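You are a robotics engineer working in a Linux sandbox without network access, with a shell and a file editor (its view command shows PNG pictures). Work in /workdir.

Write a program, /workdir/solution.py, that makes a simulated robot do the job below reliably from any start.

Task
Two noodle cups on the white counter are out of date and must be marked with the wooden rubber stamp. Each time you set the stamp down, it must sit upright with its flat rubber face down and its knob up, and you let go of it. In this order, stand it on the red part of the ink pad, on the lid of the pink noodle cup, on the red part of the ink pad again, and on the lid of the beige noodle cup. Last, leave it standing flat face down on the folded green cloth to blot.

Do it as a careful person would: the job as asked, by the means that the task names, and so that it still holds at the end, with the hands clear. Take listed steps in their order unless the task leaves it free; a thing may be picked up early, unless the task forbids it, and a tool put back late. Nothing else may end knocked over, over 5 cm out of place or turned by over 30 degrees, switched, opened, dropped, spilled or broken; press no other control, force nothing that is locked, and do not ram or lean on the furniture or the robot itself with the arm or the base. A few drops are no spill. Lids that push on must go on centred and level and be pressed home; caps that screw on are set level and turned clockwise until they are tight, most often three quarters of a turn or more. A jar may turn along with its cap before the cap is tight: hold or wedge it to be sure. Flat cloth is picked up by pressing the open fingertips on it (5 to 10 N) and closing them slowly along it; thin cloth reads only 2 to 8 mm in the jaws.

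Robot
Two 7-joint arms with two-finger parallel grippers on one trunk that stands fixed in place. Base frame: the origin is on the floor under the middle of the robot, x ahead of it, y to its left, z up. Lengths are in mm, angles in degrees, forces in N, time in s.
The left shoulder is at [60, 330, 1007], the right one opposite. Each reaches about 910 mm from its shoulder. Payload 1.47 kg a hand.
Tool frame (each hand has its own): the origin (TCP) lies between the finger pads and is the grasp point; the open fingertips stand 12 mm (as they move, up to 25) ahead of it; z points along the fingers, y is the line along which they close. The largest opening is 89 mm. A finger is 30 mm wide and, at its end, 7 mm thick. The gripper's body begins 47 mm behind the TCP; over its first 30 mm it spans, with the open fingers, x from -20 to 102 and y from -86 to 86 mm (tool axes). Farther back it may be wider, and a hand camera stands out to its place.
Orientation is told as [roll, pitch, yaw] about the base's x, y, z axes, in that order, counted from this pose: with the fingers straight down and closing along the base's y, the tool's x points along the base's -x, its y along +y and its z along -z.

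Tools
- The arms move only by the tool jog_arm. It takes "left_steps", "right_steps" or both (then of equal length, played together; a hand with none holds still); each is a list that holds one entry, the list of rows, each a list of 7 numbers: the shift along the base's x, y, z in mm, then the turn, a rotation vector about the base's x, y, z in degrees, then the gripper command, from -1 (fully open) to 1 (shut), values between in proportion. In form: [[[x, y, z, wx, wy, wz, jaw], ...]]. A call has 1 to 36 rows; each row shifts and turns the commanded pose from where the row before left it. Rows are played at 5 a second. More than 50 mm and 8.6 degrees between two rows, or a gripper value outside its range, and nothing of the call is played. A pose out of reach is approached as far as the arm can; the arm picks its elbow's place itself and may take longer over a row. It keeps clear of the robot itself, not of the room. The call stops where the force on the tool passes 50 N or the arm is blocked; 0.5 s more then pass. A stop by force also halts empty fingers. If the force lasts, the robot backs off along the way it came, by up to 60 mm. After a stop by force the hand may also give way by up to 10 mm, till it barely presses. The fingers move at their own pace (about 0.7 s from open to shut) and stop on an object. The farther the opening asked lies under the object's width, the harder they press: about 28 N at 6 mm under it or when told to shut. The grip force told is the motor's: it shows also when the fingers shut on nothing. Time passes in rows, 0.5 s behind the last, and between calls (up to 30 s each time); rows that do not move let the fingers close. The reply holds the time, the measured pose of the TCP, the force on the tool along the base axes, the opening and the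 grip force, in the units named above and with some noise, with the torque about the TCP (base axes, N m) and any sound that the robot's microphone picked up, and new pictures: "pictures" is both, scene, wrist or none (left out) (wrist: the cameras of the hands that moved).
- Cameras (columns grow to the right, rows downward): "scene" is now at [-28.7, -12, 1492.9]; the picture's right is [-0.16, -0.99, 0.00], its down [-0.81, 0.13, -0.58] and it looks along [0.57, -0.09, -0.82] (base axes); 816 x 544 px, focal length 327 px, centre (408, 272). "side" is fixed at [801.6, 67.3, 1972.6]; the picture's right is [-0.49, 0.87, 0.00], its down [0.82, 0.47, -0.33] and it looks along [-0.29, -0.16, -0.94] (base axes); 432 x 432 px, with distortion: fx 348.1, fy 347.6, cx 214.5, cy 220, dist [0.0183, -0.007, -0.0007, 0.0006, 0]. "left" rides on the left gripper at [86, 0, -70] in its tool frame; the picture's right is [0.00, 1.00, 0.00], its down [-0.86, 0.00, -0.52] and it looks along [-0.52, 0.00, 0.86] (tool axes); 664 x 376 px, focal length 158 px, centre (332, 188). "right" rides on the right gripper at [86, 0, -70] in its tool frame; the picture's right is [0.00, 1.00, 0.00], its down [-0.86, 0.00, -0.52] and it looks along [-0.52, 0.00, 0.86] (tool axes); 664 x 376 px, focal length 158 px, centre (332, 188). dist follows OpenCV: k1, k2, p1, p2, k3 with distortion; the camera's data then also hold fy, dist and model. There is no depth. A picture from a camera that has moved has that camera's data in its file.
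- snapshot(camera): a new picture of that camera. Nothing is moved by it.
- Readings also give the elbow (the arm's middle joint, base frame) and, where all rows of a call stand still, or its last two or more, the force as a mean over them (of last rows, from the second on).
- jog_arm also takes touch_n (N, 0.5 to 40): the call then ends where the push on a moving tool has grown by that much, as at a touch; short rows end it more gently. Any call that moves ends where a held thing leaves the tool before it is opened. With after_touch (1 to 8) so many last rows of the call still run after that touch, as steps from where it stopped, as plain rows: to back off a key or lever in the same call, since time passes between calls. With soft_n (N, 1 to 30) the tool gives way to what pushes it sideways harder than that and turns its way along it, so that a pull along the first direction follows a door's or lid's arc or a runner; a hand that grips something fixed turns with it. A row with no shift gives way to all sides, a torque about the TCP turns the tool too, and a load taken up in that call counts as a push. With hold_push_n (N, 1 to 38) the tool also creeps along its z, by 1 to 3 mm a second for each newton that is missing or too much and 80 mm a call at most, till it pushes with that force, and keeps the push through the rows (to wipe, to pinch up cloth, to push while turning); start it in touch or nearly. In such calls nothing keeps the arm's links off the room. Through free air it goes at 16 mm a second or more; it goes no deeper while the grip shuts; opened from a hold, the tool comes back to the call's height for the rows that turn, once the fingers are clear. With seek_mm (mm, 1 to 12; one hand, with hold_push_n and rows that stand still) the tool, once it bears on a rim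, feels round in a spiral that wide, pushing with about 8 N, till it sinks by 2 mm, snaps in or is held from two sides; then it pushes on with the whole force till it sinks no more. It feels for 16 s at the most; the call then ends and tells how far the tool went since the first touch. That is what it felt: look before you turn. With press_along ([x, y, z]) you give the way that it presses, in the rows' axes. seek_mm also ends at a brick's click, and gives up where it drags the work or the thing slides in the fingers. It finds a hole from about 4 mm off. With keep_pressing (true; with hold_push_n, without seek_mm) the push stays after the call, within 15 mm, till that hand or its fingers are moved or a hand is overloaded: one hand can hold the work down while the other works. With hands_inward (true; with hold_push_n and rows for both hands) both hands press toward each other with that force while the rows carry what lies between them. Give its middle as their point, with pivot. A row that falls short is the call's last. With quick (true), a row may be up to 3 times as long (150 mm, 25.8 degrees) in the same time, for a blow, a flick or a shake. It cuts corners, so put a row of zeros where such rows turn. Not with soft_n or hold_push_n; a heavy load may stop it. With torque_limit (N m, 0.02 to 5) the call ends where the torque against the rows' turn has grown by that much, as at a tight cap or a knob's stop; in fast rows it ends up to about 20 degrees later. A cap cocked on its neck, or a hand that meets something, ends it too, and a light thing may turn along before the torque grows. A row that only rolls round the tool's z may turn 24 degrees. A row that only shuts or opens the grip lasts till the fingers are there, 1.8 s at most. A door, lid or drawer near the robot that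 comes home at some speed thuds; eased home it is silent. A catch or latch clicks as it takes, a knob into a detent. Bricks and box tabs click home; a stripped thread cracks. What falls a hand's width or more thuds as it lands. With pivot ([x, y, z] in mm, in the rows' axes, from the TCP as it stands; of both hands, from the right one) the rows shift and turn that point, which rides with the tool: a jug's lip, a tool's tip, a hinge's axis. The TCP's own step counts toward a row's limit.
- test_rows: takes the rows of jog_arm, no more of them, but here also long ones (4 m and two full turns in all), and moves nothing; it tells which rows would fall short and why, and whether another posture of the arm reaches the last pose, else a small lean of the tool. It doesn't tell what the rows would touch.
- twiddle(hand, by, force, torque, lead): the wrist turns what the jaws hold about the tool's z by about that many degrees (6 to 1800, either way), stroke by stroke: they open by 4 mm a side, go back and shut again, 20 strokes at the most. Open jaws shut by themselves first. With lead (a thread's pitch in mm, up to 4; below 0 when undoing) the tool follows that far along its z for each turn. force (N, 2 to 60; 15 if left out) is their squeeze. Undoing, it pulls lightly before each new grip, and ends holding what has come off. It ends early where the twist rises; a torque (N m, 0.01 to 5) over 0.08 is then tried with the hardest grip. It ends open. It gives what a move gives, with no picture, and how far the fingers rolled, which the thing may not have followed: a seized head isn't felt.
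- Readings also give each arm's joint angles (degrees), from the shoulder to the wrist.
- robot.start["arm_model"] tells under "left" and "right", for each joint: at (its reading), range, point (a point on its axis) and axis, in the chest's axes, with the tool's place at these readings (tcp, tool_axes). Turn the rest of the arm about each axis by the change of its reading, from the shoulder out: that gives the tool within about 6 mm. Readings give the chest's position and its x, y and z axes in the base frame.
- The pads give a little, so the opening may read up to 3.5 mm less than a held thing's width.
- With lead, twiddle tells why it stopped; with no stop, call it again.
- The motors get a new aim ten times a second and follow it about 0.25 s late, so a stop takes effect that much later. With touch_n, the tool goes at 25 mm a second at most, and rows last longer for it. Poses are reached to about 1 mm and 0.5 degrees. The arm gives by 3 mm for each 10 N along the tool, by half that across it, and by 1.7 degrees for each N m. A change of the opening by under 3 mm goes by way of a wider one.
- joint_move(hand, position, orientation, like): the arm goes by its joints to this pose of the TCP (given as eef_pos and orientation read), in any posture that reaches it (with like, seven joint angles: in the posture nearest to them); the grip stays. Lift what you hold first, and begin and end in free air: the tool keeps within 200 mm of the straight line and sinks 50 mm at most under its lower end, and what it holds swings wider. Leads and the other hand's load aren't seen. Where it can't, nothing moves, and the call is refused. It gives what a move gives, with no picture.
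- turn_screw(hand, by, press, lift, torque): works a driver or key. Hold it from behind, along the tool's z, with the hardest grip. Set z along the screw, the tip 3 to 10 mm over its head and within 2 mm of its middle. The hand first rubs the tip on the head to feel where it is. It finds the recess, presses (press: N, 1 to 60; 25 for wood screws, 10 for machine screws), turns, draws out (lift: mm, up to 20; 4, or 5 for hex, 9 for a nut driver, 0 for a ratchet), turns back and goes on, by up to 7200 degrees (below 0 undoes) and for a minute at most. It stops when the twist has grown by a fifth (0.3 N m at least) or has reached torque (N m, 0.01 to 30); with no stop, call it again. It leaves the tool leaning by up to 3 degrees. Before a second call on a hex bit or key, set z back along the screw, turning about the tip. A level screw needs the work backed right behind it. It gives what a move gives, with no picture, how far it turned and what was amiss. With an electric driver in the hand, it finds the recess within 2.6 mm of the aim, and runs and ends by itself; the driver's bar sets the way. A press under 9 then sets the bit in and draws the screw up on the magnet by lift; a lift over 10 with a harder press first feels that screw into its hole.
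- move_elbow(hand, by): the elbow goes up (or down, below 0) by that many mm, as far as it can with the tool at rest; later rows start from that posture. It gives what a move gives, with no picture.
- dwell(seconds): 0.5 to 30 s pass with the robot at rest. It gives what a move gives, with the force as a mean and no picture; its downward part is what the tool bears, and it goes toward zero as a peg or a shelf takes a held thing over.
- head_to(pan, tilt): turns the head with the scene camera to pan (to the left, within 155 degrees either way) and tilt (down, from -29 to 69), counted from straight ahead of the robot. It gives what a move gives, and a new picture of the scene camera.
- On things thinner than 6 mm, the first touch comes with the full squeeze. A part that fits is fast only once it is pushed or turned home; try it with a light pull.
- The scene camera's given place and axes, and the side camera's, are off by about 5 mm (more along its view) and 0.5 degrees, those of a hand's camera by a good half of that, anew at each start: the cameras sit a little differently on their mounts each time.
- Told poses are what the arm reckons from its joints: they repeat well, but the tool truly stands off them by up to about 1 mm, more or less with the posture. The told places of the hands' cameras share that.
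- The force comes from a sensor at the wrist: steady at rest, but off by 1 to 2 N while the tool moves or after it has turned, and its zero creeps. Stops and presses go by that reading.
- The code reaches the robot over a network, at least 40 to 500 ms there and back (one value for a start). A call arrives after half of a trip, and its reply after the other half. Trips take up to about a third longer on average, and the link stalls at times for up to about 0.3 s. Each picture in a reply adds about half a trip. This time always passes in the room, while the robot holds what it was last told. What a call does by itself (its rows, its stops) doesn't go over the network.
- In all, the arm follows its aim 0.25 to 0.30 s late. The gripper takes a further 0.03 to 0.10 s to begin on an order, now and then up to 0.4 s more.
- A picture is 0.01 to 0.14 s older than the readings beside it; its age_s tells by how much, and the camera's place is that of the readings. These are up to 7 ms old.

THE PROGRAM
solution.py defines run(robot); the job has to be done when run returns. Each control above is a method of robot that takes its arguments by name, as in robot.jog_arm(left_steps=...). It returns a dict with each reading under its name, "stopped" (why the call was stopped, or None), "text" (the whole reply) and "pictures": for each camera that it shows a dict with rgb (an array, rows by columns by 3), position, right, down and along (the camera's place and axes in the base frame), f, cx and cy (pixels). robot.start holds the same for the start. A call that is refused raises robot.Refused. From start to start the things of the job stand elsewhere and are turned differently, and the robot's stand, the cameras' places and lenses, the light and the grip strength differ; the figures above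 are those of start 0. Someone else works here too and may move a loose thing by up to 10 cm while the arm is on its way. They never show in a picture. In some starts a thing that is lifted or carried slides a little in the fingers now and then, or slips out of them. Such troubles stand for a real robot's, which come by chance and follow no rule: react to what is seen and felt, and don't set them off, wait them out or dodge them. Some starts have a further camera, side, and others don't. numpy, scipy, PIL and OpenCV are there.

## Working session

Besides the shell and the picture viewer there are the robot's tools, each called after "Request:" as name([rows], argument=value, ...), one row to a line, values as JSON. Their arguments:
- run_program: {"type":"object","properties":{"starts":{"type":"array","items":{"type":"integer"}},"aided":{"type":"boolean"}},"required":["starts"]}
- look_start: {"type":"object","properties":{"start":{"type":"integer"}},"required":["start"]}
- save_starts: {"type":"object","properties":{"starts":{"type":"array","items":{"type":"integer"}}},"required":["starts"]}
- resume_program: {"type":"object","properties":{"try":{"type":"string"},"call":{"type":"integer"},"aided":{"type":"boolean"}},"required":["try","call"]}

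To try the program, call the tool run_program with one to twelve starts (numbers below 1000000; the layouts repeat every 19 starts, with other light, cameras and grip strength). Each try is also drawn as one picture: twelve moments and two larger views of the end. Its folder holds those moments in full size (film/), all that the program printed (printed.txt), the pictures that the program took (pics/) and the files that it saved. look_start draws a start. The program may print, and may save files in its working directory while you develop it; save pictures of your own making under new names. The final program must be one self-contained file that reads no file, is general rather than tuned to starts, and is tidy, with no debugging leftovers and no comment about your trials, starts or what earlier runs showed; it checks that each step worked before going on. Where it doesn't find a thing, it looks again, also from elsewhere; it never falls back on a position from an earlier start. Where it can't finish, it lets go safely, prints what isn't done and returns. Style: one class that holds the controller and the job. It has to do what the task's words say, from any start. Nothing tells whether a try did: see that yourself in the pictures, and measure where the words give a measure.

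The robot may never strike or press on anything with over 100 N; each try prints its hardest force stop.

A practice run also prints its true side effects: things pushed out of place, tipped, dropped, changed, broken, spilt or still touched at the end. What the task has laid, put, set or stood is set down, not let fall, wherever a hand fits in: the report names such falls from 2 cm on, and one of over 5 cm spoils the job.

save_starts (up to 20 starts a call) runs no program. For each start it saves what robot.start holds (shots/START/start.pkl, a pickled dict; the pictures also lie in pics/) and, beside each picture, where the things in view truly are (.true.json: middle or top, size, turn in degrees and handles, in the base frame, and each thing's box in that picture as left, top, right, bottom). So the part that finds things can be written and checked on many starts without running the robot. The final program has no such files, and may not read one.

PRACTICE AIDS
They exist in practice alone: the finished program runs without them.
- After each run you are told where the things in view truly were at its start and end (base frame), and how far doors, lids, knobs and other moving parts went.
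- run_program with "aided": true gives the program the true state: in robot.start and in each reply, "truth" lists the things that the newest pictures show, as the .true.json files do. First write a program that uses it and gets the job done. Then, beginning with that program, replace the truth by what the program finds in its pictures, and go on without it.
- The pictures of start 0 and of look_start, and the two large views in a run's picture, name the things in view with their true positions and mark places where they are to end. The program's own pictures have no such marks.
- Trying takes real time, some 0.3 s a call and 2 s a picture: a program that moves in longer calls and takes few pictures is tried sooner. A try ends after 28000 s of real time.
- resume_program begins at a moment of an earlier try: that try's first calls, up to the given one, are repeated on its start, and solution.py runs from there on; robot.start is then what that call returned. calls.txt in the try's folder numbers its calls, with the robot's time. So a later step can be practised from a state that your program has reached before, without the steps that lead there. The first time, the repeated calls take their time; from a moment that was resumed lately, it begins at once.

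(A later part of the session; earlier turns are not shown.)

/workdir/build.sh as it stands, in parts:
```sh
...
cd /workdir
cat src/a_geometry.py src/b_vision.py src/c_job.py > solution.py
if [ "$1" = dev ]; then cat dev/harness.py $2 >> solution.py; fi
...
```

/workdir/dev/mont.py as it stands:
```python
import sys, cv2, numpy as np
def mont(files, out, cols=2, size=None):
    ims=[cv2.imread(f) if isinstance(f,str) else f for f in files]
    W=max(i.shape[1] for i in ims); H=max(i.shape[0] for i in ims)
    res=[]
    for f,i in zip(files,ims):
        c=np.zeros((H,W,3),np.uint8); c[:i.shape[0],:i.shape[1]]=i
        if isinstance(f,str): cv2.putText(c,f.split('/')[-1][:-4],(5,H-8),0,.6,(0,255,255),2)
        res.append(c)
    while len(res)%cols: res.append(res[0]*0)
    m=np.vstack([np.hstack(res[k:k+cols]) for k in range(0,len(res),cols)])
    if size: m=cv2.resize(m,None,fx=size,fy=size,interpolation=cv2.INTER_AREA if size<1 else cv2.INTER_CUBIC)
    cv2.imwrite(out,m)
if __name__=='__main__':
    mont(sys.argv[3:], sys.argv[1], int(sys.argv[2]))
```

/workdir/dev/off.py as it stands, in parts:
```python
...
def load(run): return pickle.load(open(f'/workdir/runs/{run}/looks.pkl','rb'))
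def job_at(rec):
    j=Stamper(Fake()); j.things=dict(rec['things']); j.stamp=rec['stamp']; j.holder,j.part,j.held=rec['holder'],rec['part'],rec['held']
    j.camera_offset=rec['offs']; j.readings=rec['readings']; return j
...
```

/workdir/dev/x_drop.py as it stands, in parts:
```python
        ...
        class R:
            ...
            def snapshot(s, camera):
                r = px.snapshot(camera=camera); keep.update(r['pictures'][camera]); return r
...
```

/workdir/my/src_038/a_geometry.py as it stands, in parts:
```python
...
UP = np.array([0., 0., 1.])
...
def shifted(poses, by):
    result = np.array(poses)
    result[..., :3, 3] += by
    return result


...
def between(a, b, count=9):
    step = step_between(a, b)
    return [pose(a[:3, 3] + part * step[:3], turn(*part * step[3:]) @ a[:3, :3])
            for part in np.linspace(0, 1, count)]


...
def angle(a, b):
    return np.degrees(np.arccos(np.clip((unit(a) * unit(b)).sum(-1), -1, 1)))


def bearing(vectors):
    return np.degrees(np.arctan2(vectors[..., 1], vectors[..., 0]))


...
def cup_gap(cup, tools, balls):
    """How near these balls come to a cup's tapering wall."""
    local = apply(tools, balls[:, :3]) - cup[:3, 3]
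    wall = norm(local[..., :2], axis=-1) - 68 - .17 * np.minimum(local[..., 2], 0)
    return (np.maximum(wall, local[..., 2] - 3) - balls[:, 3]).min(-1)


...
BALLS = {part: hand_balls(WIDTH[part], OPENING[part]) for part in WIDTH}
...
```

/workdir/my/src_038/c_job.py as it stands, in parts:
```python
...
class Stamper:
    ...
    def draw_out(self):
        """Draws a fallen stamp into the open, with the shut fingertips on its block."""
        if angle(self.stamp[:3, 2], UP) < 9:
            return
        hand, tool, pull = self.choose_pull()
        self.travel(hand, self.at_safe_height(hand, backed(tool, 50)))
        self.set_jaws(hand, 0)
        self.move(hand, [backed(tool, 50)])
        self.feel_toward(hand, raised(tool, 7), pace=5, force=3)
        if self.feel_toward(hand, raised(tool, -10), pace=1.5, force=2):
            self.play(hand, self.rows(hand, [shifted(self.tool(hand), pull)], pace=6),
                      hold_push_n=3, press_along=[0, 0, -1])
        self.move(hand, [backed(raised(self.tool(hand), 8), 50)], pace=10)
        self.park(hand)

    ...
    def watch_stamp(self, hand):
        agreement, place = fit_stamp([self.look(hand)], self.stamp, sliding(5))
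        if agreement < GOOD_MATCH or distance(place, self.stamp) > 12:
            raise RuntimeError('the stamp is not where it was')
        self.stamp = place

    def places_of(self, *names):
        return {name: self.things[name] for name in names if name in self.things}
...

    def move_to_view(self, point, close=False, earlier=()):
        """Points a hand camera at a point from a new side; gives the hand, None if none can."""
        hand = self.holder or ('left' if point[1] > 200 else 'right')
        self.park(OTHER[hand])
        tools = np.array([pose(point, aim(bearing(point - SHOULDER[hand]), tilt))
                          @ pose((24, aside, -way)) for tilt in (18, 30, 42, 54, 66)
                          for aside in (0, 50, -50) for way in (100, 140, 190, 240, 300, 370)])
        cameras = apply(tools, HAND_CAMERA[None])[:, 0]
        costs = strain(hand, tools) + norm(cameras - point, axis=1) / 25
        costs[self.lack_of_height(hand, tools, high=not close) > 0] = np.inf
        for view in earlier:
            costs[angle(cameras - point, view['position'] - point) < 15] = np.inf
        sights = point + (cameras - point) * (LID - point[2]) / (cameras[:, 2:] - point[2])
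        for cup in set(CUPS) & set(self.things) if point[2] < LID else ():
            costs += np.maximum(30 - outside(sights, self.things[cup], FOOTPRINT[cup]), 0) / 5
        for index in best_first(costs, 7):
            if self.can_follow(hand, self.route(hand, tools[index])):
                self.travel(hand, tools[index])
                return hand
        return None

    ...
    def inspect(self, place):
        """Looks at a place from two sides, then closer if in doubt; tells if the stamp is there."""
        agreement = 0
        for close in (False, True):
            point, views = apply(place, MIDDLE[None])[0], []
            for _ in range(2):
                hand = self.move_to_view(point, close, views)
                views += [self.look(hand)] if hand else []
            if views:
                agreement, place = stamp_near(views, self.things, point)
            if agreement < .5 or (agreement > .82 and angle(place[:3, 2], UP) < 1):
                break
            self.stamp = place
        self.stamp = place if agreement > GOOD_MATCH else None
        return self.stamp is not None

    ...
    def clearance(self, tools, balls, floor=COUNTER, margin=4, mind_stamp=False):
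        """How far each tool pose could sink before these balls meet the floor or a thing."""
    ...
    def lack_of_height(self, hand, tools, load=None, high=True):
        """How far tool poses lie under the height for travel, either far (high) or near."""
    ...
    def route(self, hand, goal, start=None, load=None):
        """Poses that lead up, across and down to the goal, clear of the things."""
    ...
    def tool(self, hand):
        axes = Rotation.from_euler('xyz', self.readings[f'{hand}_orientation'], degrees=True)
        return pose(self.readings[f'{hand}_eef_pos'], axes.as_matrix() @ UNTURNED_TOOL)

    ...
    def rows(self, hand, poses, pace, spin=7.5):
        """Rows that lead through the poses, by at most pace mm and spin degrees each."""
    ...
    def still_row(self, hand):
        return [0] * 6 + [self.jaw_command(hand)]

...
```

Request:
run_program(starts=[0,3,5,8,11,14,17,18], aided=true)

```text
start 0: the program ran to its end; ended at 603 s after 423 calls; force stops 0; side effects: none; picture: runs/039_start0/film.png
truly, at the start (base frame, mm): rubber stamp middle [495.0, 17.0, 839.0], turned -78.0 degrees; ink pad top [673.0, -124.0, 814.0], turned -50.0 degrees; prawn noodle cup middle [730.0, 70.0, 856.0], turned -90.0 degrees; mushroom noodle cup middle [650.0, -488.0, 856.0], turned 131.0 degrees; folded cleaning cloth middle [593.0, 312.0, 810.0], turned 146.0 degrees
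truly, at the end (base frame, mm): rubber stamp middle [591.0, 311.0, 859.0], turned 138.0 degrees; ink pad top [679.0, -127.0, 814.0], turned -51.0 degrees; prawn noodle cup middle [730.0, 71.0, 856.0], turned -90.0 degrees; mushroom noodle cup middle [650.0, -488.0, 856.0], turned 131.0 degrees; folded cleaning cloth middle [593.0, 312.0, 810.0], turned 146.0 degrees; scan key middle [665.0, 560.0, 829.0], slid to -0.0 (shut 0.0, open 2.0); price checker middle [680.0, 560.0, 814.0], turned -90.0 degrees
truly, parts that move: scan key slides from 0 (shut) to 2 (open) mm: -0 at the start, -0 to -0 on the way, -0 at the end; left counter drawer slides from 0 (shut) to 380 (open) mm: 0 at the start, 0 to 0 on the way, 0 at the end; shop scale tare button slides from 0 (shut) to 2 (open) mm: -0 at the start, -0 to -0 on the way, -0 at the end; biscuit price key slides from 0 (shut) to 2 (open) mm: -0 at the start, -0 to -0 on the way, -0 at the end; rusk price key slides from 0 (shut) to 2 (open) mm: -0 at the start, -0 to -0 on the way, -0 at the end; sweets price key slides from 0 (shut) to 2 (open) mm: -0 at the start, -0 to -0 on the way, -0 at the end; print key slides from 0 (shut) to 2 (open) mm: -0 at the start, -0 to -0 on the way, -0 at the end; printer lid turns from 0 (shut) to 105 (open) degrees: -0 at the start, -0 to -0 on the way, -0 at the end
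DROP 1 near [ 694.  -84. 1000.] call 52
FOUND [639.0, 13.0, 816.0] tilt 89 err [-1.  0.  0.] axis err 1 est tilt 90
DROP 2 near [ 677. -114.  912.] call 131
FOUND [790.0, -38.0, 819.0] tilt 98 err [-2.  1.  1.] axis err 1 est tilt 100
DROP 3 near [ 667. -258.  903.] call 211
FOUND [666.0, -207.0, 839.0] tilt 0 err [1. 2. 0.] axis err 0 est tilt 0
Both cups are stamped and the stamp stands on the cloth.

start 3: the program ran to its end; ended at 533 s after 418 calls; force stops 0; side effects: stamp tipped; picture: runs/039_start3/film.png
truly, at the start (base frame, mm): rubber stamp middle [749.0, -106.0, 839.0], turned -161.0 degrees; ink pad top [557.0, -167.0, 814.0], turned -131.0 degrees; prawn noodle cup middle [719.0, 36.0, 856.0], turned 59.0 degrees; mushroom noodle cup middle [687.0, -432.0, 856.0], turned 87.0 degrees; folded cleaning cloth middle [741.0, 307.0, 810.0], turned 152.0 degrees; ink pad middle [584.0, -191.0, 808.0], turned -131.0 degrees
truly, at the end (base frame, mm): rubber stamp middle [-29.0, -198.0, 61.0], turned 32.0 degrees; ink pad top [557.0, -167.0, 814.0], turned -131.0 degrees; prawn noodle cup middle [719.0, 37.0, 856.0], turned 60.0 degrees; mushroom noodle cup middle [687.0, -432.0, 856.0], turned 87.0 degrees; folded cleaning cloth middle [741.0, 307.0, 810.0], turned 152.0 degrees
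truly, parts that move: print key slides from 0 (shut) to 2 (open) mm: -0 at the start, -0 to -0 on the way, -0 at the end; sweets price key slides from 0 (shut) to 2 (open) mm: -0 at the start, -0 to -0 on the way, -0 at the end; rusk price key slides from 0 (shut) to 2 (open) mm: -0 at the start, -0 to -0 on the way, -0 at the end; biscuit price key slides from 0 (shut) to 2 (open) mm: -0 at the start, -0 to -0 on the way, -0 at the end; shop scale tare button slides from 0 (shut) to 2 (open) mm: -0 at the start, -0 to -0 on the way, -0 at the end; printer lid turns from 0 (shut) to 105 (open) degrees: -0 at the start, -0 to -0 on the way, -0 at the end; left counter drawer slides from 0 (shut) to 380 (open) mm: 0 at the start, 0 to 0 on the way, 0 at the end; scan key slides from 0 (shut) to 2 (open) mm: -0 at the start, -0 to -0 on the way, -0 at the end
DROP 1 near [ 679. -125.  903.] call 27
FOUND [712.0, -122.0, 839.0] tilt 0 err [-1. -0.  0.] axis err 0 est tilt 0
DROP 2 near [ 765.  -84. 1001.] call 76
MISSED [799.0, 8.0, 816.0] 89 127
>pink cup: no hand could take the stamp where it was.
FOUND [796.0, -67.0, 816.0] tilt 89 err [-1. -1.  0.] axis err 0 est tilt 90
>pink cup: no hand could take the stamp where it was.
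FOUND [795.0, -142.0, 816.0] tilt 89 err [ 0. -1.  0.] axis err 2 est tilt 90
DROP 3 near [ 553. -166.  898.] call 225
MISSED [-29.0, -198.0, 61.0] 89 416
Stopped: the stamp is not to be found within reach. Not done: standing the stamp on the beige cup, then the cl

start 5: the program ran to its end; ended at 412 s after 250 calls; force stops 0; side effects: stamp tipped; noodles was pushed out of place; stamp was dropped, not set down; rubber stamp was let fall 13 cm into its place; picture: runs/039_start5/film.png
truly, at the start (base frame, mm): rubber stamp middle [603.0, -12.0, 839.0], turned 124.0 degrees; ink pad top [651.0, -165.0, 814.0], turned 92.0 degrees; prawn noodle cup middle [720.0, 45.0, 856.0], turned -91.0 degrees; mushroom noodle cup middle [597.0, -330.0, 856.0], turned -147.0 degrees; folded cleaning cloth middle [570.0, 333.0, 810.0], turned 136.0 degrees
truly, at the end (base frame, mm): rubber stamp middle [669.0, -431.0, 822.0], turned 47.0 degrees; ink pad top [651.0, -165.0, 814.0], turned 92.0 degrees; prawn noodle cup middle [720.0, 45.0, 856.0], turned -91.0 degrees; mushroom noodle cup middle [660.0, -342.0, 856.0], turned -163.0 degrees; folded cleaning cloth middle [570.0, 333.0, 810.0], turned 136.0 degrees; scan key middle [665.0, 560.0, 829.0], slid to -0.0 (shut 0.0, open 2.0); price checker middle [680.0, 560.0, 814.0], turned -90.0 degrees
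truly, parts that move: scan key slides from 0 (shut) to 2 (open) mm: -0 at the start, -0 to -0 on the way, -0 at the end; rusk price key slides from 0 (shut) to 2 (open) mm: -0 at the start, -0 to -0 on the way, -0 at the end; sweets price key slides from 0 (shut) to 2 (open) mm: -0 at the start, -0 to -0 on the way, -0 at the end; biscuit price key slides from 0 (shut) to 2 (open) mm: -0 at the start, -0 to -0 on the way, -0 at the end; print key slides from 0 (shut) to 2 (open) mm: -0 at the start, -0 to -0 on the way, -0 at the end; shop scale tare button slides from 0 (shut) to 2 (open) mm: -0 at the start, -0 to -0 on the way, -0 at the end; left counter drawer slides from 0 (shut) to 380 (open) mm: 0 at the start, 0 to 0 on the way, 0 at the end; printer lid turns from 0 (shut) to 105 (open) degrees: -0 at the start, -0 to -0 on the way, -0 at the end
DROP 1 near [ 709.  -49. 1001.] call 52
FOUND [774.0, -149.0, 816.0] tilt 89 err [0. 1. 0.] axis err 1 est tilt 90
DROP 2 near [ 649. -167.  902.] call 117
DROP 3 near [ 658. -292. 1002.] call 139
FOUND [669.0, -431.0, 822.0] tilt 108 err [ 1.  2. -1.] axis err 5 est tilt 110
>beige cup: no hand could take the stamp where it was.
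FOUND [669.0, -431.0, 822.0] tilt 108 err [1. 2. 0.] axis err 2 est tilt 110
>beige cup: no hand could take the stamp where it was.
FOUND [669.0, -432.0, 822.0] tilt 108 err [0. 2. 0.] axis err 2 est tilt 110
>beige cup: no hand could take the stamp where it was.
FOUND [669.0, -432.0, 822.0] tilt 108 err [0. 1. 0.] axis err 2 est tilt 110
>beige cup: no hand could take the stamp where it was.
FOUND [669.0, -431.0, 822.0] tilt 108 err [0. 1. 0.] axis err 2 est tilt 110
Stopped: drill: stuck. Not done: standing the stamp on the beige cup, then the cloth, then the ink pad, then t

start 8: the program ran to its end; ended at 405 s after 333 calls; force stops 0; side effects: none; picture: runs/039_start8/film.png
truly, at the start (base frame, mm): rubber stamp middle [506.0, 108.0, 839.0], turned 38.0 degrees; ink pad top [538.0, -61.0, 814.0], turned -98.0 degrees; prawn noodle cup middle [709.0, 114.0, 856.0], turned -166.0 degrees; mushroom noodle cup middle [600.0, -239.0, 856.0], turned -99.0 degrees; folded cleaning cloth middle [603.0, 396.0, 810.0], turned -105.0 degrees; ink pad middle [574.0, -66.0, 808.0], turned -98.0 degrees
truly, at the end (base frame, mm): rubber stamp middle [607.0, 394.0, 859.0], turned 97.0 degrees; ink pad top [537.0, -61.0, 814.0], turned -98.0 degrees; prawn noodle cup middle [709.0, 114.0, 856.0], turned -166.0 degrees; mushroom noodle cup middle [554.0, -215.0, 856.0], turned -101.0 degrees; folded cleaning cloth middle [603.0, 396.0, 810.0], turned -105.0 degrees; scan key middle [665.0, 610.0, 829.0], slid to -0.0 (shut 0.0, open 2.0)
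truly, parts that move: scan key slides from 0 (shut) to 2 (open) mm: -0 at the start, -0 to -0 on the way, -0 at the end; left counter drawer slides from 0 (shut) to 380 (open) mm: 0 at the start, 0 to 0 on the way, 0 at the end; shop scale tare button slides from 0 (shut) to 2 (open) mm: -0 at the start, -0 to -0 on the way, -0 at the end; biscuit price key slides from 0 (shut) to 2 (open) mm: -0 at the start, -0 to -0 on the way, -0 at the end; rusk price key slides from 0 (shut) to 2 (open) mm: -0 at the start, -0 to -0 on the way, -0 at the end; sweets price key slides from 0 (shut) to 2 (open) mm: -0 at the start, -0 to -0 on the way, -0 at the end; print key slides from 0 (shut) to 2 (open) mm: -0 at the start, -0 to -0 on the way, -0 at the end; printer lid turns from 0 (shut) to 105 (open) degrees: -0 at the start, -0 to -0 on the way, -0 at the end
DROP 1 near [ 707.  110. 1007.] call 54
FOUND [698.0, 99.0, 951.0] tilt 0 err [ 0. -1.  0.] axis err 0 est tilt 0
DROP 2 near [537. -63. 897.] call 107
DROP 3 near [ 682. -185. 1000.] call 127
FOUND [663.0, -135.0, 839.0] tilt 0 err [ 0. -1.  0.] axis err 0 est tilt 0
Both cups are stamped and the stamp stands on the cloth.

start 11: the program ran to its end; ended at 567 s after 426 calls; force stops 0; side effects: none; picture: runs/039_start11/film.png
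truly, at the start (base frame, mm): rubber stamp middle [637.0, -96.0, 839.0], turned 45.0 degrees; ink pad top [530.0, -179.0, 814.0], turned -178.0 degrees; prawn noodle cup middle [638.0, 61.0, 856.0], turned 49.0 degrees; mushroom noodle cup middle [694.0, -516.0, 856.0], turned -108.0 degrees; folded cleaning cloth middle [662.0, 319.0, 810.0], turned 44.0 degrees; ink pad middle [531.0, -215.0, 808.0], turned -178.0 degrees
truly, at the end (base frame, mm): rubber stamp middle [661.0, 318.0, 859.0], turned 152.0 degrees; ink pad top [530.0, -179.0, 814.0], turned -178.0 degrees; prawn noodle cup middle [638.0, 60.0, 856.0], turned 49.0 degrees; mushroom noodle cup middle [694.0, -516.0, 856.0], turned -108.0 degrees; folded cleaning cloth middle [662.0, 319.0, 810.0], turned 44.0 degrees; scan key middle [665.0, 560.0, 829.0], slid to -0.0 (shut 0.0, open 2.0); price checker middle [680.0, 560.0, 814.0], turned -90.0 degrees
truly, parts that move: scan key slides from 0 (shut) to 2 (open) mm: -0 at the start, -0 to -0 on the way, -0 at the end; print key slides from 0 (shut) to 2 (open) mm: -0 at the start, -0 to -0 on the way, -0 at the end; sweets price key slides from 0 (shut) to 2 (open) mm: -0 at the start, -0 to -0 on the way, -0 at the end; rusk price key slides from 0 (shut) to 2 (open) mm: -0 at the start, -0 to -0 on the way, -0 at the end; biscuit price key slides from 0 (shut) to 2 (open) mm: -0 at the start, -0 to -0 on the way, -0 at the end; left counter drawer slides from 0 (shut) to 380 (open) mm: 0 at the start, 0 to 0 on the way, 0 at the end; shop scale tare button slides from 0 (shut) to 2 (open) mm: -0 at the start, -0 to -0 on the way, -0 at the end; printer lid turns from 0 (shut) to 105 (open) degrees: -0 at the start, -0 to -0 on the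 way, -0 at the end
DROP 1 near [ 637.   61. 1001.] call 54
DROP 2 near [ 684.  -22. 1001.] call 80
FOUND [646.0, -59.0, 816.0] tilt 89 err [ 1. -1.  0.] axis err 0 est tilt 90
DROP 3 near [ 708. -366. 1000.] call 139
FOUND [767.0, -275.0, 822.0] tilt 108 err [-1. -1. -1.] axis err 4 est tilt 110
>cloth: the stamp has shifted in the fingers.
Both cups are stamped and the stamp stands on the cloth.

start 14: the program ran to its end; ended at 463 s after 341 calls; force stops 0; side effects: none; picture: runs/039_start14/film.png
truly, at the start (base frame, mm): rubber stamp middle [565.0, 111.0, 839.0], turned 84.0 degrees; ink pad top [549.0, -21.0, 814.0], turned -145.0 degrees; prawn noodle cup middle [703.0, 145.0, 856.0], turned -166.0 degrees; mushroom noodle cup middle [593.0, -437.0, 856.0], turned -8.0 degrees; folded cleaning cloth middle [555.0, 384.0, 810.0], turned 40.0 degrees; ink pad middle [570.0, -51.0, 808.0], turned -145.0 degrees
truly, at the end (base frame, mm): rubber stamp middle [555.0, 385.0, 859.0], turned 155.0 degrees; ink pad top [549.0, -21.0, 814.0], turned -145.0 degrees; prawn noodle cup middle [703.0, 145.0, 856.0], turned -166.0 degrees; mushroom noodle cup middle [593.0, -437.0, 856.0], turned -8.0 degrees; folded cleaning cloth middle [555.0, 384.0, 810.0], turned 40.0 degrees; scan key middle [665.0, 610.0, 829.0], slid to -0.0 (shut 0.0, open 2.0)
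truly, parts that move: scan key slides from 0 (shut) to 2 (open) mm: -0 at the start, -0 to -0 on the way, -0 at the end; biscuit price key slides from 0 (shut) to 2 (open) mm: -0 at the start, -0 to -0 on the way, -0 at the end; rusk price key slides from 0 (shut) to 2 (open) mm: -0 at the start, -0 to -0 on the way, -0 at the end; sweets price key slides from 0 (shut) to 2 (open) mm: -0 at the start, -0 to -0 on the way, -0 at the end; shop scale tare button slides from 0 (shut) to 2 (open) mm: -0 at the start, -0 to -0 on the way, -0 at the end; print key slides from 0 (shut) to 2 (open) mm: -0 at the start, -0 to -0 on the way, -0 at the end; left counter drawer slides from 0 (shut) to 380 (open) mm: 0 at the start, 0 to 0 on the way, 0 at the end; printer lid turns from 0 (shut) to 105 (open) degrees: -0 at the start, -0 to -0 on the way, -0 at the end
DROP 1 near [547.  -2. 903.] call 27
DROP 2 near [699. 143. 995.] call 59
DROP 3 near [544. -24. 897.] call 85
>cloth: the right hand did not reach its aim.
Both cups are stamped and the stamp stands on the cloth.

start 17: the program ran to its end; ended at 283 s after 168 calls; force stops 0; side effects: stamp tipped; stamp was dropped, not set down; rubber stamp was let fall 13 cm into its place; picture: runs/039_start17/film.png
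truly, at the start (base frame, mm): rubber stamp middle [607.0, -61.0, 839.0], turned 174.0 degrees; ink pad top [752.0, -62.0, 814.0], turned -124.0 degrees; prawn noodle cup middle [801.0, 120.0, 856.0], turned -2.0 degrees; mushroom noodle cup middle [714.0, -388.0, 856.0], turned -179.0 degrees; folded cleaning cloth middle [670.0, 388.0, 810.0], turned -10.0 degrees
truly, at the end (base frame, mm): rubber stamp middle [805.0, 22.0, 816.0], turned 102.0 degrees; ink pad top [750.0, -65.0, 814.0], turned -123.0 degrees; prawn noodle cup middle [801.0, 122.0, 856.0], turned -3.0 degrees; mushroom noodle cup middle [714.0, -388.0, 856.0], turned -179.0 degrees; folded cleaning cloth middle [670.0, 388.0, 810.0], turned -10.0 degrees
truly, parts that move: left counter drawer slides from 0 (shut) to 380 (open) mm: 0 at the start, 0 to 0 on the way, 0 at the end; sweets price key slides from 0 (shut) to 2 (open) mm: -0 at the start, -0 to -0 on the way, -0 at the end; print key slides from 0 (shut) to 2 (open) mm: -0 at the start, -0 to -0 on the way, -0 at the end; rusk price key slides from 0 (shut) to 2 (open) mm: -0 at the start, -0 to -0 on the way, -0 at the end; biscuit price key slides from 0 (shut) to 2 (open) mm: -0 at the start, -0 to -0 on the way, -0 at the end; shop scale tare button slides from 0 (shut) to 2 (open) mm: -0 at the start, -0 to -0 on the way, -0 at the end; printer lid turns from 0 (shut) to 105 (open) degrees: -0 at the start, -0 to -0 on the way, -0 at the end
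DROP 1 near [747. -66. 909.] call 29
DROP 2 near [ 792.   20. 1000.] call 55
FOUND [806.0, 47.0, 816.0] tilt 89 err [-1. -1.  0.] axis err 1 est tilt 90
>pink cup: no hand could take the stamp where it was.
FOUND [782.0, 49.0, 816.0] tilt 89 err [-0. -1.  0.] axis err 0 est tilt 90
>pink cup: no hand could take the stamp where it was.
FOUND [807.0, 24.0, 816.0] tilt 89 err [-1. -1.  0.] axis err 0 est tilt 90
>pink cup: no hand could take the stamp where it was.
FOUND [778.0, 50.0, 816.0] tilt 89 err [-1. -2.  0.] axis err 0 est tilt 90
>pink cup: no hand could take the stamp where it was.
FOUND [805.0, 22.0, 816.0] tilt 89 err [-1. -1.  0.] axis err 1 est tilt 90
Stopped: drill: stuck. Not done: standing the stamp on the pink cup, then the ink pad, then the beige cup, the

start 18: the program ran to its end; ended at 685 s after 518 calls; force stops 0; side effects: none; picture: runs/039_start18/film.png
truly, at the start (base frame, mm): rubber stamp middle [562.0, 71.0, 839.0], turned -133.0 degrees; ink pad top [626.0, -192.0, 814.0], turned 16.0 degrees; prawn noodle cup middle [780.0, 20.0, 856.0], turned -90.0 degrees; mushroom noodle cup middle [621.0, -376.0, 856.0], turned -76.0 degrees; folded cleaning cloth middle [729.0, 297.0, 810.0], turned 108.0 degrees; ink pad middle [616.0, -157.0, 808.0], turned 16.0 degrees
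truly, at the end (base frame, mm): rubber stamp middle [704.0, 276.0, 859.0], turned 114.0 degrees; ink pad top [626.0, -192.0, 814.0], turned 16.0 degrees; prawn noodle cup middle [780.0, 20.0, 856.0], turned -90.0 degrees; mushroom noodle cup middle [621.0, -376.0, 856.0], turned -76.0 degrees; folded cleaning cloth middle [729.0, 297.0, 810.0], turned 108.0 degrees
truly, parts that move: left counter drawer slides from 0 (shut) to 380 (open) mm: 0 at the start, 0 to 0 on the way, 0 at the end; shop scale tare button slides from 0 (shut) to 2 (open) mm: -0 at the start, -0 to -0 on the way, -0 at the end; biscuit price key slides from 0 (shut) to 2 (open) mm: -0 at the start, -0 to -0 on the way, -0 at the end; rusk price key slides from 0 (shut) to 2 (open) mm: -0 at the start, -0 to -0 on the way, -0 at the end; sweets price key slides from 0 (shut) to 2 (open) mm: -0 at the start, -0 to -0 on the way, -0 at the end; print key slides from 0 (shut) to 2 (open) mm: -0 at the start, -0 to -0 on the way, -0 at the end; printer lid turns from 0 (shut) to 105 (open) degrees: -0 at the start, -0 to -0 on the way, -0 at the end; right counter drawer slides from 0 (shut) to 380 (open) mm: 0 at the start, 0 to 0 on the way, 0 at the end
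DROP 1 near [ 622. -191.  903.] call 29
FOUND [643.0, -184.0, 853.0] tilt 0 err [ 1. -0.  0.] axis err 0 est tilt 0
DROP 2 near [ 717. -153.  957.] call 76
FOUND [782.0, -94.0, 816.0] tilt 89 err [-0.  0.  0.] axis err 1 est tilt 90
>pink cup: no hand could take the stamp where it was.
FOUND [781.0, -168.0, 816.0] tilt 89 err [-0.  0.  0.] axis err 2 est tilt 90
FOUND [708.0, -165.0, 816.0] tilt 89 err [-0. -0.  0.] axis err 1 est tilt 90
>pink cup: no hand could take the stamp where it was.
FOUND [783.0, -165.0, 816.0] tilt 89 err [ 0. -0.  0.] axis err 2 est tilt 90
DROP 3 near [ 705. -317. 1001.] call 256
FOUND [766.0, -285.0, 816.0] tilt 89 err [-0. -0.  0.] axis err 0 est tilt 90
>beige cup: no hand could take the stamp where it was.
FOUND [790.0, -260.0, 816.0] tilt 89 err [ 0. -1.  0.] axis err 0 est tilt 90
Both cups are stamped and the stamp stands on the cloth.
```

```bash
cd /workdir; grep -E "choose_pull|    !|ERR beige" runs/039_start5/out.txt | cut -c1-170 | tail -14; echo; grep -E "choose_pull|    !" runs/039_start17/out.txt | cut -c1-170 | tail -8; cat dev/o8.py; cd dev; python3 - <<'E'
from off import *
L=load('039_start5')
for r in L:
    if r['n']>135:
        t=r['truth']; print(r['n'],r['camera'][0],t['mushroom noodle cup']['centre'][:2],np.round(r['things']['beige cup'][:2,3]),end=' | ')
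E
```

```text
    ! 139 ['heard: thud'] None
 180.4 #156 choose_pull [] right tilt 45 head 80 at [ 684. -436.  884.] pull [ -0. -75.   0.] cpu 0.2
 233.6 #179 choose_pull [] right tilt 45 head 80 at [ 684. -435.  884.] pull [ -0. -75.   0.] cpu 0.2
 283.6 #202 choose_pull [] right tilt 45 head 80 at [ 684. -435.  884.] pull [ -0. -75.   0.] cpu 0.2
 334.2 #225 choose_pull [] right tilt 45 head 80 at [ 684. -435.  884.] pull [ -0. -75.   0.] cpu 0.2

    ! 55 ['heard: thud'] None
  89.3 #74 choose_pull [] right tilt 45 head 20 at [783.   9. 860.] pull [-39.  10.   0.] cpu 0.3
 132.1 #97 choose_pull [] right tilt 45 head 20 at [753.  17. 860.] pull [ 28. -28.   0.] cpu 0.3
 173.8 #120 choose_pull [] right tilt 45 head 20 at [777.  -9. 860.] pull [-28.  28.   0.] cpu 0.4
 218.3 #143 choose_pull [] right tilt 45 head 20 at [748.  18. 860.] pull [ 28. -28.   0.] cpu 0.3
# Monte-Carlo: can the planner take a fallen stamp?
from off import *
from o6 import things_of
import time, sys
def sample(rng):
    while True:
        s=rng.integers(19); T=things_of(s); T.pop('stamp')
        cup=T[CUPS[rng.integers(2)]][:2,3]; pad=T['ink pad'][:2,3]
        p=cup+unit(pad-cup)*rng.uniform(60,170)+rng.normal(0,80,2)
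        end=rng.random()<.25; R=turn(z=rng.uniform(0,360))@(turn(y=110) if end else turn(x=90))
        z=COUNTER-((STAMP_POINTS-MIDDLE)@R.T)[:,2].min(); P=pose(np.r_[p,z]-R@MIDDLE,R)
        pts=np.vstack([box_points(BLOCK,8),lathe((16,61),(8,77),(8,35))]); touch=False
        for c in CUPS:
            while (norm(apply(P,pts)[:,:2]-T[c][:2,3],axis=1)-47-.17*(apply(P,pts)[:,2]-800)).min()<0 or norm(apply(P,MIDDLE[None])[0,:2]-T[c][:2,3])<47:
                P=shifted(P,np.r_[2*unit(apply(P,MIDDLE[None])[0,:2]-T[c][:2,3]),0]); touch=True
        w=apply(P,pts)
        if outside(w,T['ink pad'],(55,36,0)).min()<=0 or outside(w,T['cloth'],(80,80,0)).min()<=0 or not 510<w[:,0].mean()<870: continue
        return s,T,P,end,touch
def offline(T,P):
    j=job_for(T); j.stamp=P; j.can_follow=lambda *a:True; j.park=lambda h:None; return j
if __name__=='__main__':
    rng=np.random.default_rng(0); res=[]; c=time.process_time()
    for i in range(int(sys.argv[1])):
        s,T,P,end,touch=sample(rng); j=offline(T,P)
        anypick=sum(len(j.picks(h,p)[1]) for h in SIDE for p in GRIPS)>0
        plan=j.choose_grip('ink pad') if anypick else None
        pull=False
        if plan is None:
            try: j.choose_pull(); pull=True
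            except RuntimeError: pass
        res.append((end,touch,anypick,plan is not None,pull))
    res=np.array(res)
    for e in (0,1):
        for t in (0,1):
            m=(res[:,0]==e)&(res[:,1]==t); print('end' if e else 'flat','touch' if t else 'free',m.sum(),'pick/plan/pull',res[m,2:].sum(0))
    print(res[:,2:].mean(0),'cpu',(time.process_time()-c)/len(res))
138 r [597.0, -330.0] [ 596. -332.] | 143 r [597.0, -330.0] [ 595. -333.] | 146 r [597.0, -330.0] [ 594. -330.] | 149 r [597.0, -330.0] [ 597. -330.] | 152 r [660.0, -342.0] [ 596. -328.] | 155 r [660.0, -342.0] [ 659. -338.] | 166 s [660.0, -342.0] [ 659. -340.] | 169 r [660.0, -342.0] [ 659. -340.] | 172 r [660.0, -342.0] [ 660. -341.] | 175 r [660.0, -342.0] [ 660. -341.] | 178 r [660.0, -342.0] [ 659. -340.] | 189 s [660.0, -342.0] [ 660. -340.] | 192 r [660.0, -342.0] [ 660. -340.] | 195 r [660.0, -342.0] [ 659. -341.] | 198 r [660.0, -342.0] [ 660. -342.] | 201 r [660.0, -342.0] [ 659. -340.] | 212 s [660.0, -342.0] [ 659. -340.] | 215 r [660.0, -342.0] [ 659. -340.] | 218 r [660.0, -342.0] [ 659. -340.] | 221 r [660.0, -342.0] [ 659. -341.] | 224 r [660.0, -342.0] [ 659. -340.] | 235 s [660.0, -342.0] [ 660. -340.] | 238 r [660.0, -342.0] [ 660. -340.] | 241 r [660.0, -342.0] [ 659. -340.] | 244 r [660.0, -342.0] [ 660. -340.] | 247 r [660.0, -342.0] [ 659. -340.] | 
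```

```bash
cd /workdir/dev; python3 - <<'E'
from off import *
L=load('039_start5'); ims=[]
for r in L:
    if 143<=r['n']<=155:
        j=job_at(r); t=j.tool('right'); R=r['readings']
        print(r['n'],t[:3,3].round(),'tilt',angle(t[:3,2],-UP).round(),'head',bearing(t[:3,2]).round(),'elbow',R['right_elbow'],np.round(R['right_joint angles']),'F',R['right_wrist_force'],'t',R['time_s'], 'clear',j.clearance(t,BALLS['knob']).round())
        ims.append(cv2.imdecode(r['pic']['rgb'],1)[...,::-1].copy())
mont(ims[1:5],'/workdir/my/a.png',2)
a,b=[r for r in L if r['n'] in (149,152)]
j=job_at(a); j.stamp=b['stamp']; j.jaws['right']=66; w=j.route('right',job_at(b).tool('right')); print(np.array(w)[:,:3,3].round())
way=np.vstack([between(p,q) for p,q in zip(w,w[1:])]); print(cup_gap(a['things']['beige cup'],way,BALLS['knob']).round())
E
sed -n 147,153p ../runs/039_start5/calls.txt; grep -n -A8 "#146" ../runs/039_start5/out.txt | cut -c1-200 | head -12
```

```text
143 [ 658. -292. 1032.] tilt 20.0 head 16.0 elbow [159.2, -344.8, 1286.9] [-21.  10.  26. 102.   0.  50. -12.] F [0.1, 0.0, -0.4] t 168.8 clear 89.0
146 [ 573. -412. 1044.] tilt 30.0 head -9.0 elbow [52.9, -308.0, 1304.1] [-28. -13.  18. 129.   7.  33.  -5.] F [0.0, 0.0, -0.1] t 172.3 clear 100.0
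149 [ 483. -448. 1064.] tilt 42.0 head -9.0 elbow [-51.1, -273.9, 1278.0] [-24. -35.   7. 150.  22.  24. -24.] F [-0.3, -0.1, -0.3] t 174.2 clear 232.0
152 [ 667. -424.  931.] tilt 18.0 head -8.0 elbow [193.0, -377.0, 1269.1] [-27.  18.  20. 107.  -9.  38.   6.] F [0.6, 0.3, 4.8] t 178.3 clear 25.0
155 [ 633. -471.  919.] tilt 30.0 head -9.0 elbow [158.7, -375.1, 1284.1] [-34.  12.  20. 124.  -3.  16.  -5.] F [-0.5, -0.2, 0.3] t 180.4 clear 12.0
[[ 483. -448. 1064.]
 [ 667. -424.  964.]
 [ 667. -424.  931.]]
[117. 105.  92.  79.  67.  55.  42.  30.  23.  23.  19.  15.  15.  15.  15.  15.  15.  16.]
147 172.8 s test_rows
148 174.2 s jog_arm
149 174.4 s snapshot
150 176.2 s test_rows
151 178.3 s jog_arm
152 178.4 s snapshot
153 178.8 s test_rows
101: 172.3 #146 look ['right'] beig ink  cpu 0.2
102- 174.2 #149 look ['right'] beig ink  cpu 0.1
103- 178.3 #152 look ['right'] beig cpu 0.1
104- 180.4 #155 look ['right'] beig cpu 0.1
105- 180.4 #155 inspect [] True | knob [ 655. -445.  815.] tilt 110 yaw 47 err [ 1.  2. -1.] true tilt 108 yaw 47.0 cpu 3.2
106-FOUND [669.0, -431.0, 822.0] tilt 108 err [ 1.  2. -1.] axis err 5 est tilt 110
107- 180.4 #155 choose_grip ['beige cup']  cpu 17.3
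108- 180.4 #156 choose_pull [] right tilt 45 head 80 at [ 684. -436.  884.] pull [ -0. -75.   0.] cpu 0.2
109- 221.0 #165 rest ['right']  cpu 0.0
```

View /workdir/my/a.png

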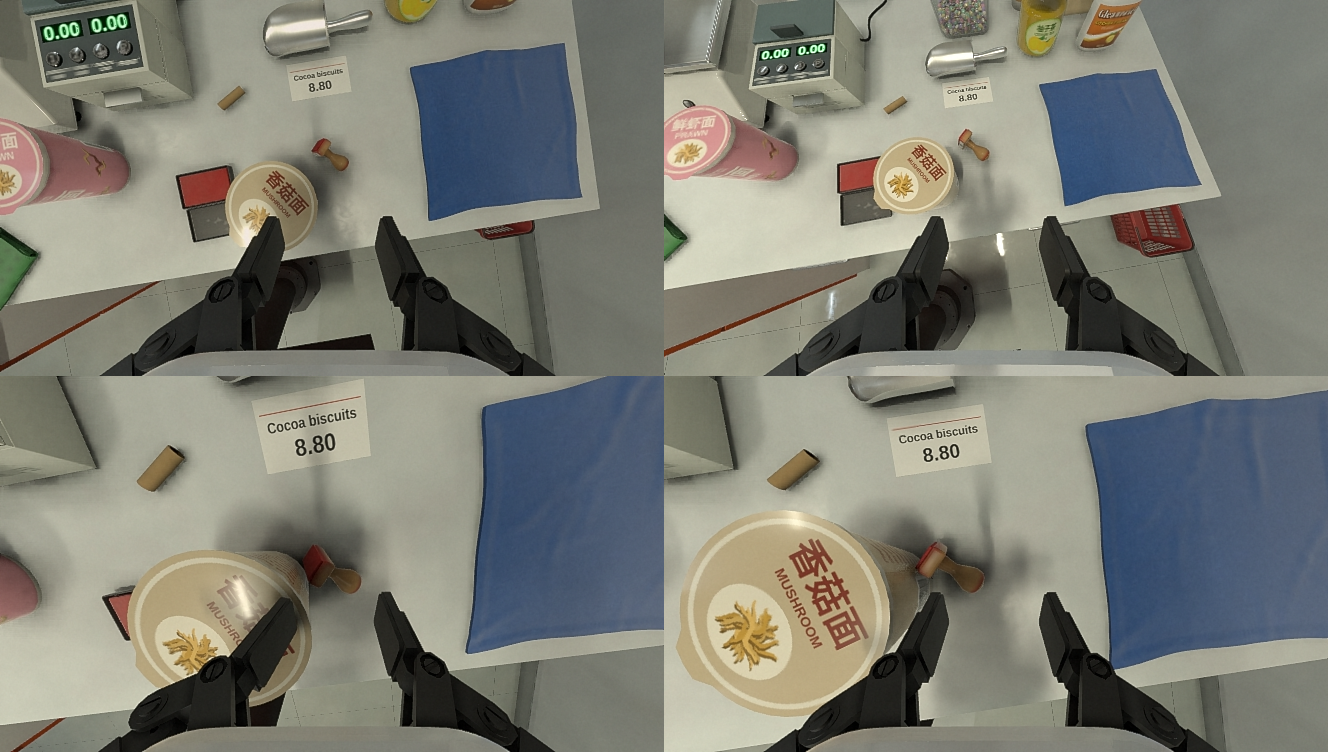

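```bash
cd /workdir && python3 - <<'E'
p='src/c_job.py'; s=open(p).read()
def sub(a,b):
    global s
    assert s.count(a)==1,a
    s=s.replace(a,b)
sub("def move_to_view(self, point, close=False, earlier=()):","def move_to_view(self, point, earlier=()):")
sub("costs[self.lack_of_height(hand, tools, high=not close) > 0] = np.inf","costs[self.lack_of_height(hand, tools) > 0] = np.inf")
sub("        for close in (False, True):\n","        for _ in range(2):\n")
sub("self.move_to_view(point, close, views)","self.move_to_view(point, views)")
sub("""                break
            self.stamp = place
""","""                break
            self.stamp = place  # with its place known, the hand may come lower
""")
sub("for way in (100, 140, 190, 240, 300, 370)])","for way in (140, 165, 195, 240, 300, 370)])")
open(p,'w').write(s)
E
cat > dev/x_pull.py <<'E'

def _setup(job, px):
    globals()['STEPS'] = ('ink pad', 'ink pad'); globals()['ROUNDS_PER_STEP'] = 5
    job.finish_on = lambda t: None
    do, pl = job.draw_out, job.play
    def play(hand, rows, **o):
        r = pl(hand, rows, **o); R = job.readings
        print('  play', o, np.round(job.tool(hand)[:3, 3]), R[hand + '_wrist_force'], (r or '')[:50], 'stamp', px.truth['rubber stamp']['centre'])
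        if o: job.robot.snapshot(camera=hand)
        return r
    def draw_out():
        job.play = play
        try: do()
        finally: job.play = pl
    job.draw_out = draw_out
E
./build.sh dev dev/x_pull.py
```

```text
1455 solution.py
```

Request:
resume_program(try="039_start5", call=165, aided=true)

```text
start 5: the program ran to its end; ended at 455 s after 140 calls; force stops 0; side effects: stamp tipped; noodles was pushed out of place; stamp was dropped, not set down; rubber stamp was let fall 13 cm into its place; picture: runs/040_start5/film.png
truly, at the start (base frame, mm): rubber stamp middle [603.0, -12.0, 839.0], turned 124.0 degrees; ink pad top [651.0, -165.0, 814.0], turned 92.0 degrees; prawn noodle cup middle [720.0, 45.0, 856.0], turned -91.0 degrees; mushroom noodle cup middle [597.0, -330.0, 856.0], turned -147.0 degrees; folded cleaning cloth middle [570.0, 333.0, 810.0], turned 136.0 degrees
truly, at the end (base frame, mm): rubber stamp middle [669.0, -432.0, 822.0], turned 47.0 degrees; ink pad top [651.0, -165.0, 814.0], turned 92.0 degrees; prawn noodle cup middle [720.0, 45.0, 856.0], turned -91.0 degrees; mushroom noodle cup middle [660.0, -342.0, 856.0], turned -163.0 degrees; folded cleaning cloth middle [570.0, 333.0, 810.0], turned 136.0 degrees; scan key middle [665.0, 560.0, 829.0], slid to -0.0 (shut 0.0, open 2.0); price checker middle [680.0, 560.0, 814.0], turned -90.0 degrees
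truly, parts that move: scan key slides from 0 (shut) to 2 (open) mm: -0 at the start, -0 to -0 on the way, -0 at the end; rusk price key slides from 0 (shut) to 2 (open) mm: -0 at the start, -0 to -0 on the way, -0 at the end; sweets price key slides from 0 (shut) to 2 (open) mm: -0 at the start, -0 to -0 on the way, -0 at the end; biscuit price key slides from 0 (shut) to 2 (open) mm: -0 at the start, -0 to -0 on the way, -0 at the end; print key slides from 0 (shut) to 2 (open) mm: -0 at the start, -0 to -0 on the way, -0 at the end; shop scale tare button slides from 0 (shut) to 2 (open) mm: -0 at the start, -0 to -0 on the way, -0 at the end; left counter drawer slides from 0 (shut) to 380 (open) mm: 0 at the start, 0 to 0 on the way, 0 at the end; printer lid turns from 0 (shut) to 105 (open) degrees: -0 at the start, -0 to -0 on the way, -0 at the end
>ink pad: no hand could take the stamp where it was.
>ink pad: no hand could take the stamp where it was.
>ink pad: no hand could take the stamp where it was.
>ink pad: no hand could take the stamp where it was.
>ink pad: no hand could take the stamp where it was.
Stopped: the stamp could not be stood on the ink pad. Not done: standing the stamp on the ink pad, then the in
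```

```bash
cd /workdir && grep -E "play|inspect|choose_" runs/040_start5/out.txt | cut -c1-190 | head -14; ls runs/040_start5/pics | grep png | head -20 | tr '\n' ' '
```

```text
 239.6 #20 inspect [] True | knob [ 652. -444.  815.] tilt 110 yaw 46 err [-2.  3.  0.] true tilt 108 yaw 47.0 cpu 2.6
 239.6 #20 choose_grip ['ink pad']  cpu 12.3
 239.6 #21 choose_pull [] right tilt 45 head 60 at [ 678. -433.  884.] pull [ -0. -75.   0.] cpu 0.2
  play {} [ 661. -464.  978.] [0.3, 0.0, 0.0]  stamp [669.0, -431.0, 822.0]
  play {} [ 660. -464.  978.] [0.4, 0.2, 0.2]  stamp [669.0, -431.0, 822.0]
  play {} [ 660. -464.  919.] [0.3, 0.3, 0.1]  stamp [669.0, -431.0, 822.0]
  play {'touch_n': 3} [ 678. -432.  891.] [0.0, -0.1, -0.1]  stamp [669.0, -431.0, 822.0]
  play {'touch_n': 2} [ 678. -433.  883.] [0.0, 0.0, 0.4] stopped in row 8 (right hand): the force on the to stamp [669.0, -432.0, 822.0]
  play {'hold_push_n': 3, 'press_along': [0, 0, -1]} [ 678. -509.  866.] [0.5, -0.2, 0.3]  stamp [669.0, -432.0, 822.0]
  play {} [ 660. -539.  908.] [0.3, 0.3, 0.2]  stamp [669.0, -432.0, 822.0]
  play {} [ 380. -480. 1130.] [0.3, 0.0, -0.3]  stamp [669.0, -432.0, 822.0]
 284.9 #46 inspect [] True | knob [ 653. -444.  815.] tilt 110 yaw 47 err [-2.  3.  0.] true tilt 108 yaw 47.0 cpu 2.9
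 284.9 #46 choose_grip ['ink pad']  cpu 12.4
 284.9 #47 choose_pull [] right tilt 45 head 60 at [ 679. -432.  884.] pull [ -0. -75.   0.] cpu 0.2
195_left.png 196_right.png 198_left.png 202_right.png 203_scene.png 204_scene.png 205_scene.png 208_right.png 211_right.png 214_right.png 217_right.png 224_right.png 226_right.png 229_right.png 233_scene.png 236_right.png 239_right.png 242_right.png 245_right.png 252_right.png 
```

```bash
cd /workdir/dev && python3 -c "
from mont import *
mont([cv2.imread(f'../runs/040_start5/pics/{n}_right.png')[60:340,130:530] for n in (224,226,229)],'../my/a.png',3,1.2)"
```

```text
(no output)
```

View /workdir/my/a.png

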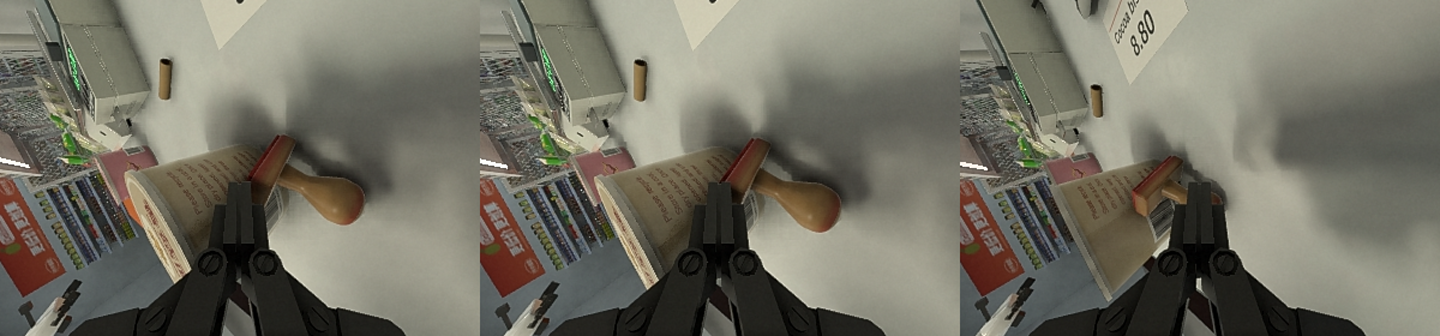

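```bash
cd /workdir && python3 - <<'E'
p='src/c_job.py'; s=open(p).read()
a="""            self.play(hand, self.rows(hand, [shifted(self.tool(hand), pull)], pace=6),
                      hold_push_n=3, press_along=[0, 0, -1])
"""
b="""            drag = self.rows(hand, [shifted(self.tool(hand), pull)], pace=6)
            self.play(hand, 6 * [self.still_row(hand)] + drag,  # the push has to build up first
                      hold_push_n=3, press_along=[0, 0, -1])
"""
assert a in s; open(p,'w').write(s.replace(a,b))
E
./build.sh dev dev/x_pull.py
```

```text
1456 solution.py
```

Request:
resume_program(try="039_start5", call=165, aided=true)

```text
start 5: the program ran to its end; ended at 472 s after 140 calls; force stops 0; side effects: stamp tipped; noodles was pushed out of place; stamp was dropped, not set down; rubber stamp was let fall 13 cm into its place; picture: runs/041_start5/film.png
truly, at the start (base frame, mm): rubber stamp middle [603.0, -12.0, 839.0], turned 124.0 degrees; ink pad top [651.0, -165.0, 814.0], turned 92.0 degrees; prawn noodle cup middle [720.0, 45.0, 856.0], turned -91.0 degrees; mushroom noodle cup middle [597.0, -330.0, 856.0], turned -147.0 degrees; folded cleaning cloth middle [570.0, 333.0, 810.0], turned 136.0 degrees
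truly, at the end (base frame, mm): rubber stamp middle [670.0, -432.0, 822.0], turned 49.0 degrees; ink pad top [651.0, -165.0, 814.0], turned 92.0 degrees; prawn noodle cup middle [720.0, 45.0, 856.0], turned -91.0 degrees; mushroom noodle cup middle [660.0, -342.0, 856.0], turned -163.0 degrees; folded cleaning cloth middle [570.0, 333.0, 810.0], turned 136.0 degrees; scan key middle [665.0, 560.0, 829.0], slid to -0.0 (shut 0.0, open 2.0); price checker middle [680.0, 560.0, 814.0], turned -90.0 degrees
truly, parts that move: scan key slides from 0 (shut) to 2 (open) mm: -0 at the start, -0 to -0 on the way, -0 at the end; spray bottle trigger turns from 0 (shut) to 20 (open) degrees: -0 at the start, -0 to -0 on the way, -0 at the end; right counter drawer slides from 0 (shut) to 380 (open) mm: 0 at the start, 0 to 0 on the way, 0 at the end; print key slides from 0 (shut) to 2 (open) mm: -0 at the start, -0 to -0 on the way, -0 at the end; sweets price key slides from 0 (shut) to 2 (open) mm: -0 at the start, -0 to -0 on the way, -0 at the end; rusk price key slides from 0 (shut) to 2 (open) mm: -0 at the start, -0 to -0 on the way, -0 at the end
>ink pad: no hand could take the stamp where it was.
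>ink pad: no hand could take the stamp where it was.
>ink pad: no hand could take the stamp where it was.
>ink pad: no hand could take the stamp where it was.
>ink pad: no hand could take the stamp where it was.
Stopped: the stamp could not be stood on the ink pad. Not done: standing the stamp on the ink pad, then the in
```

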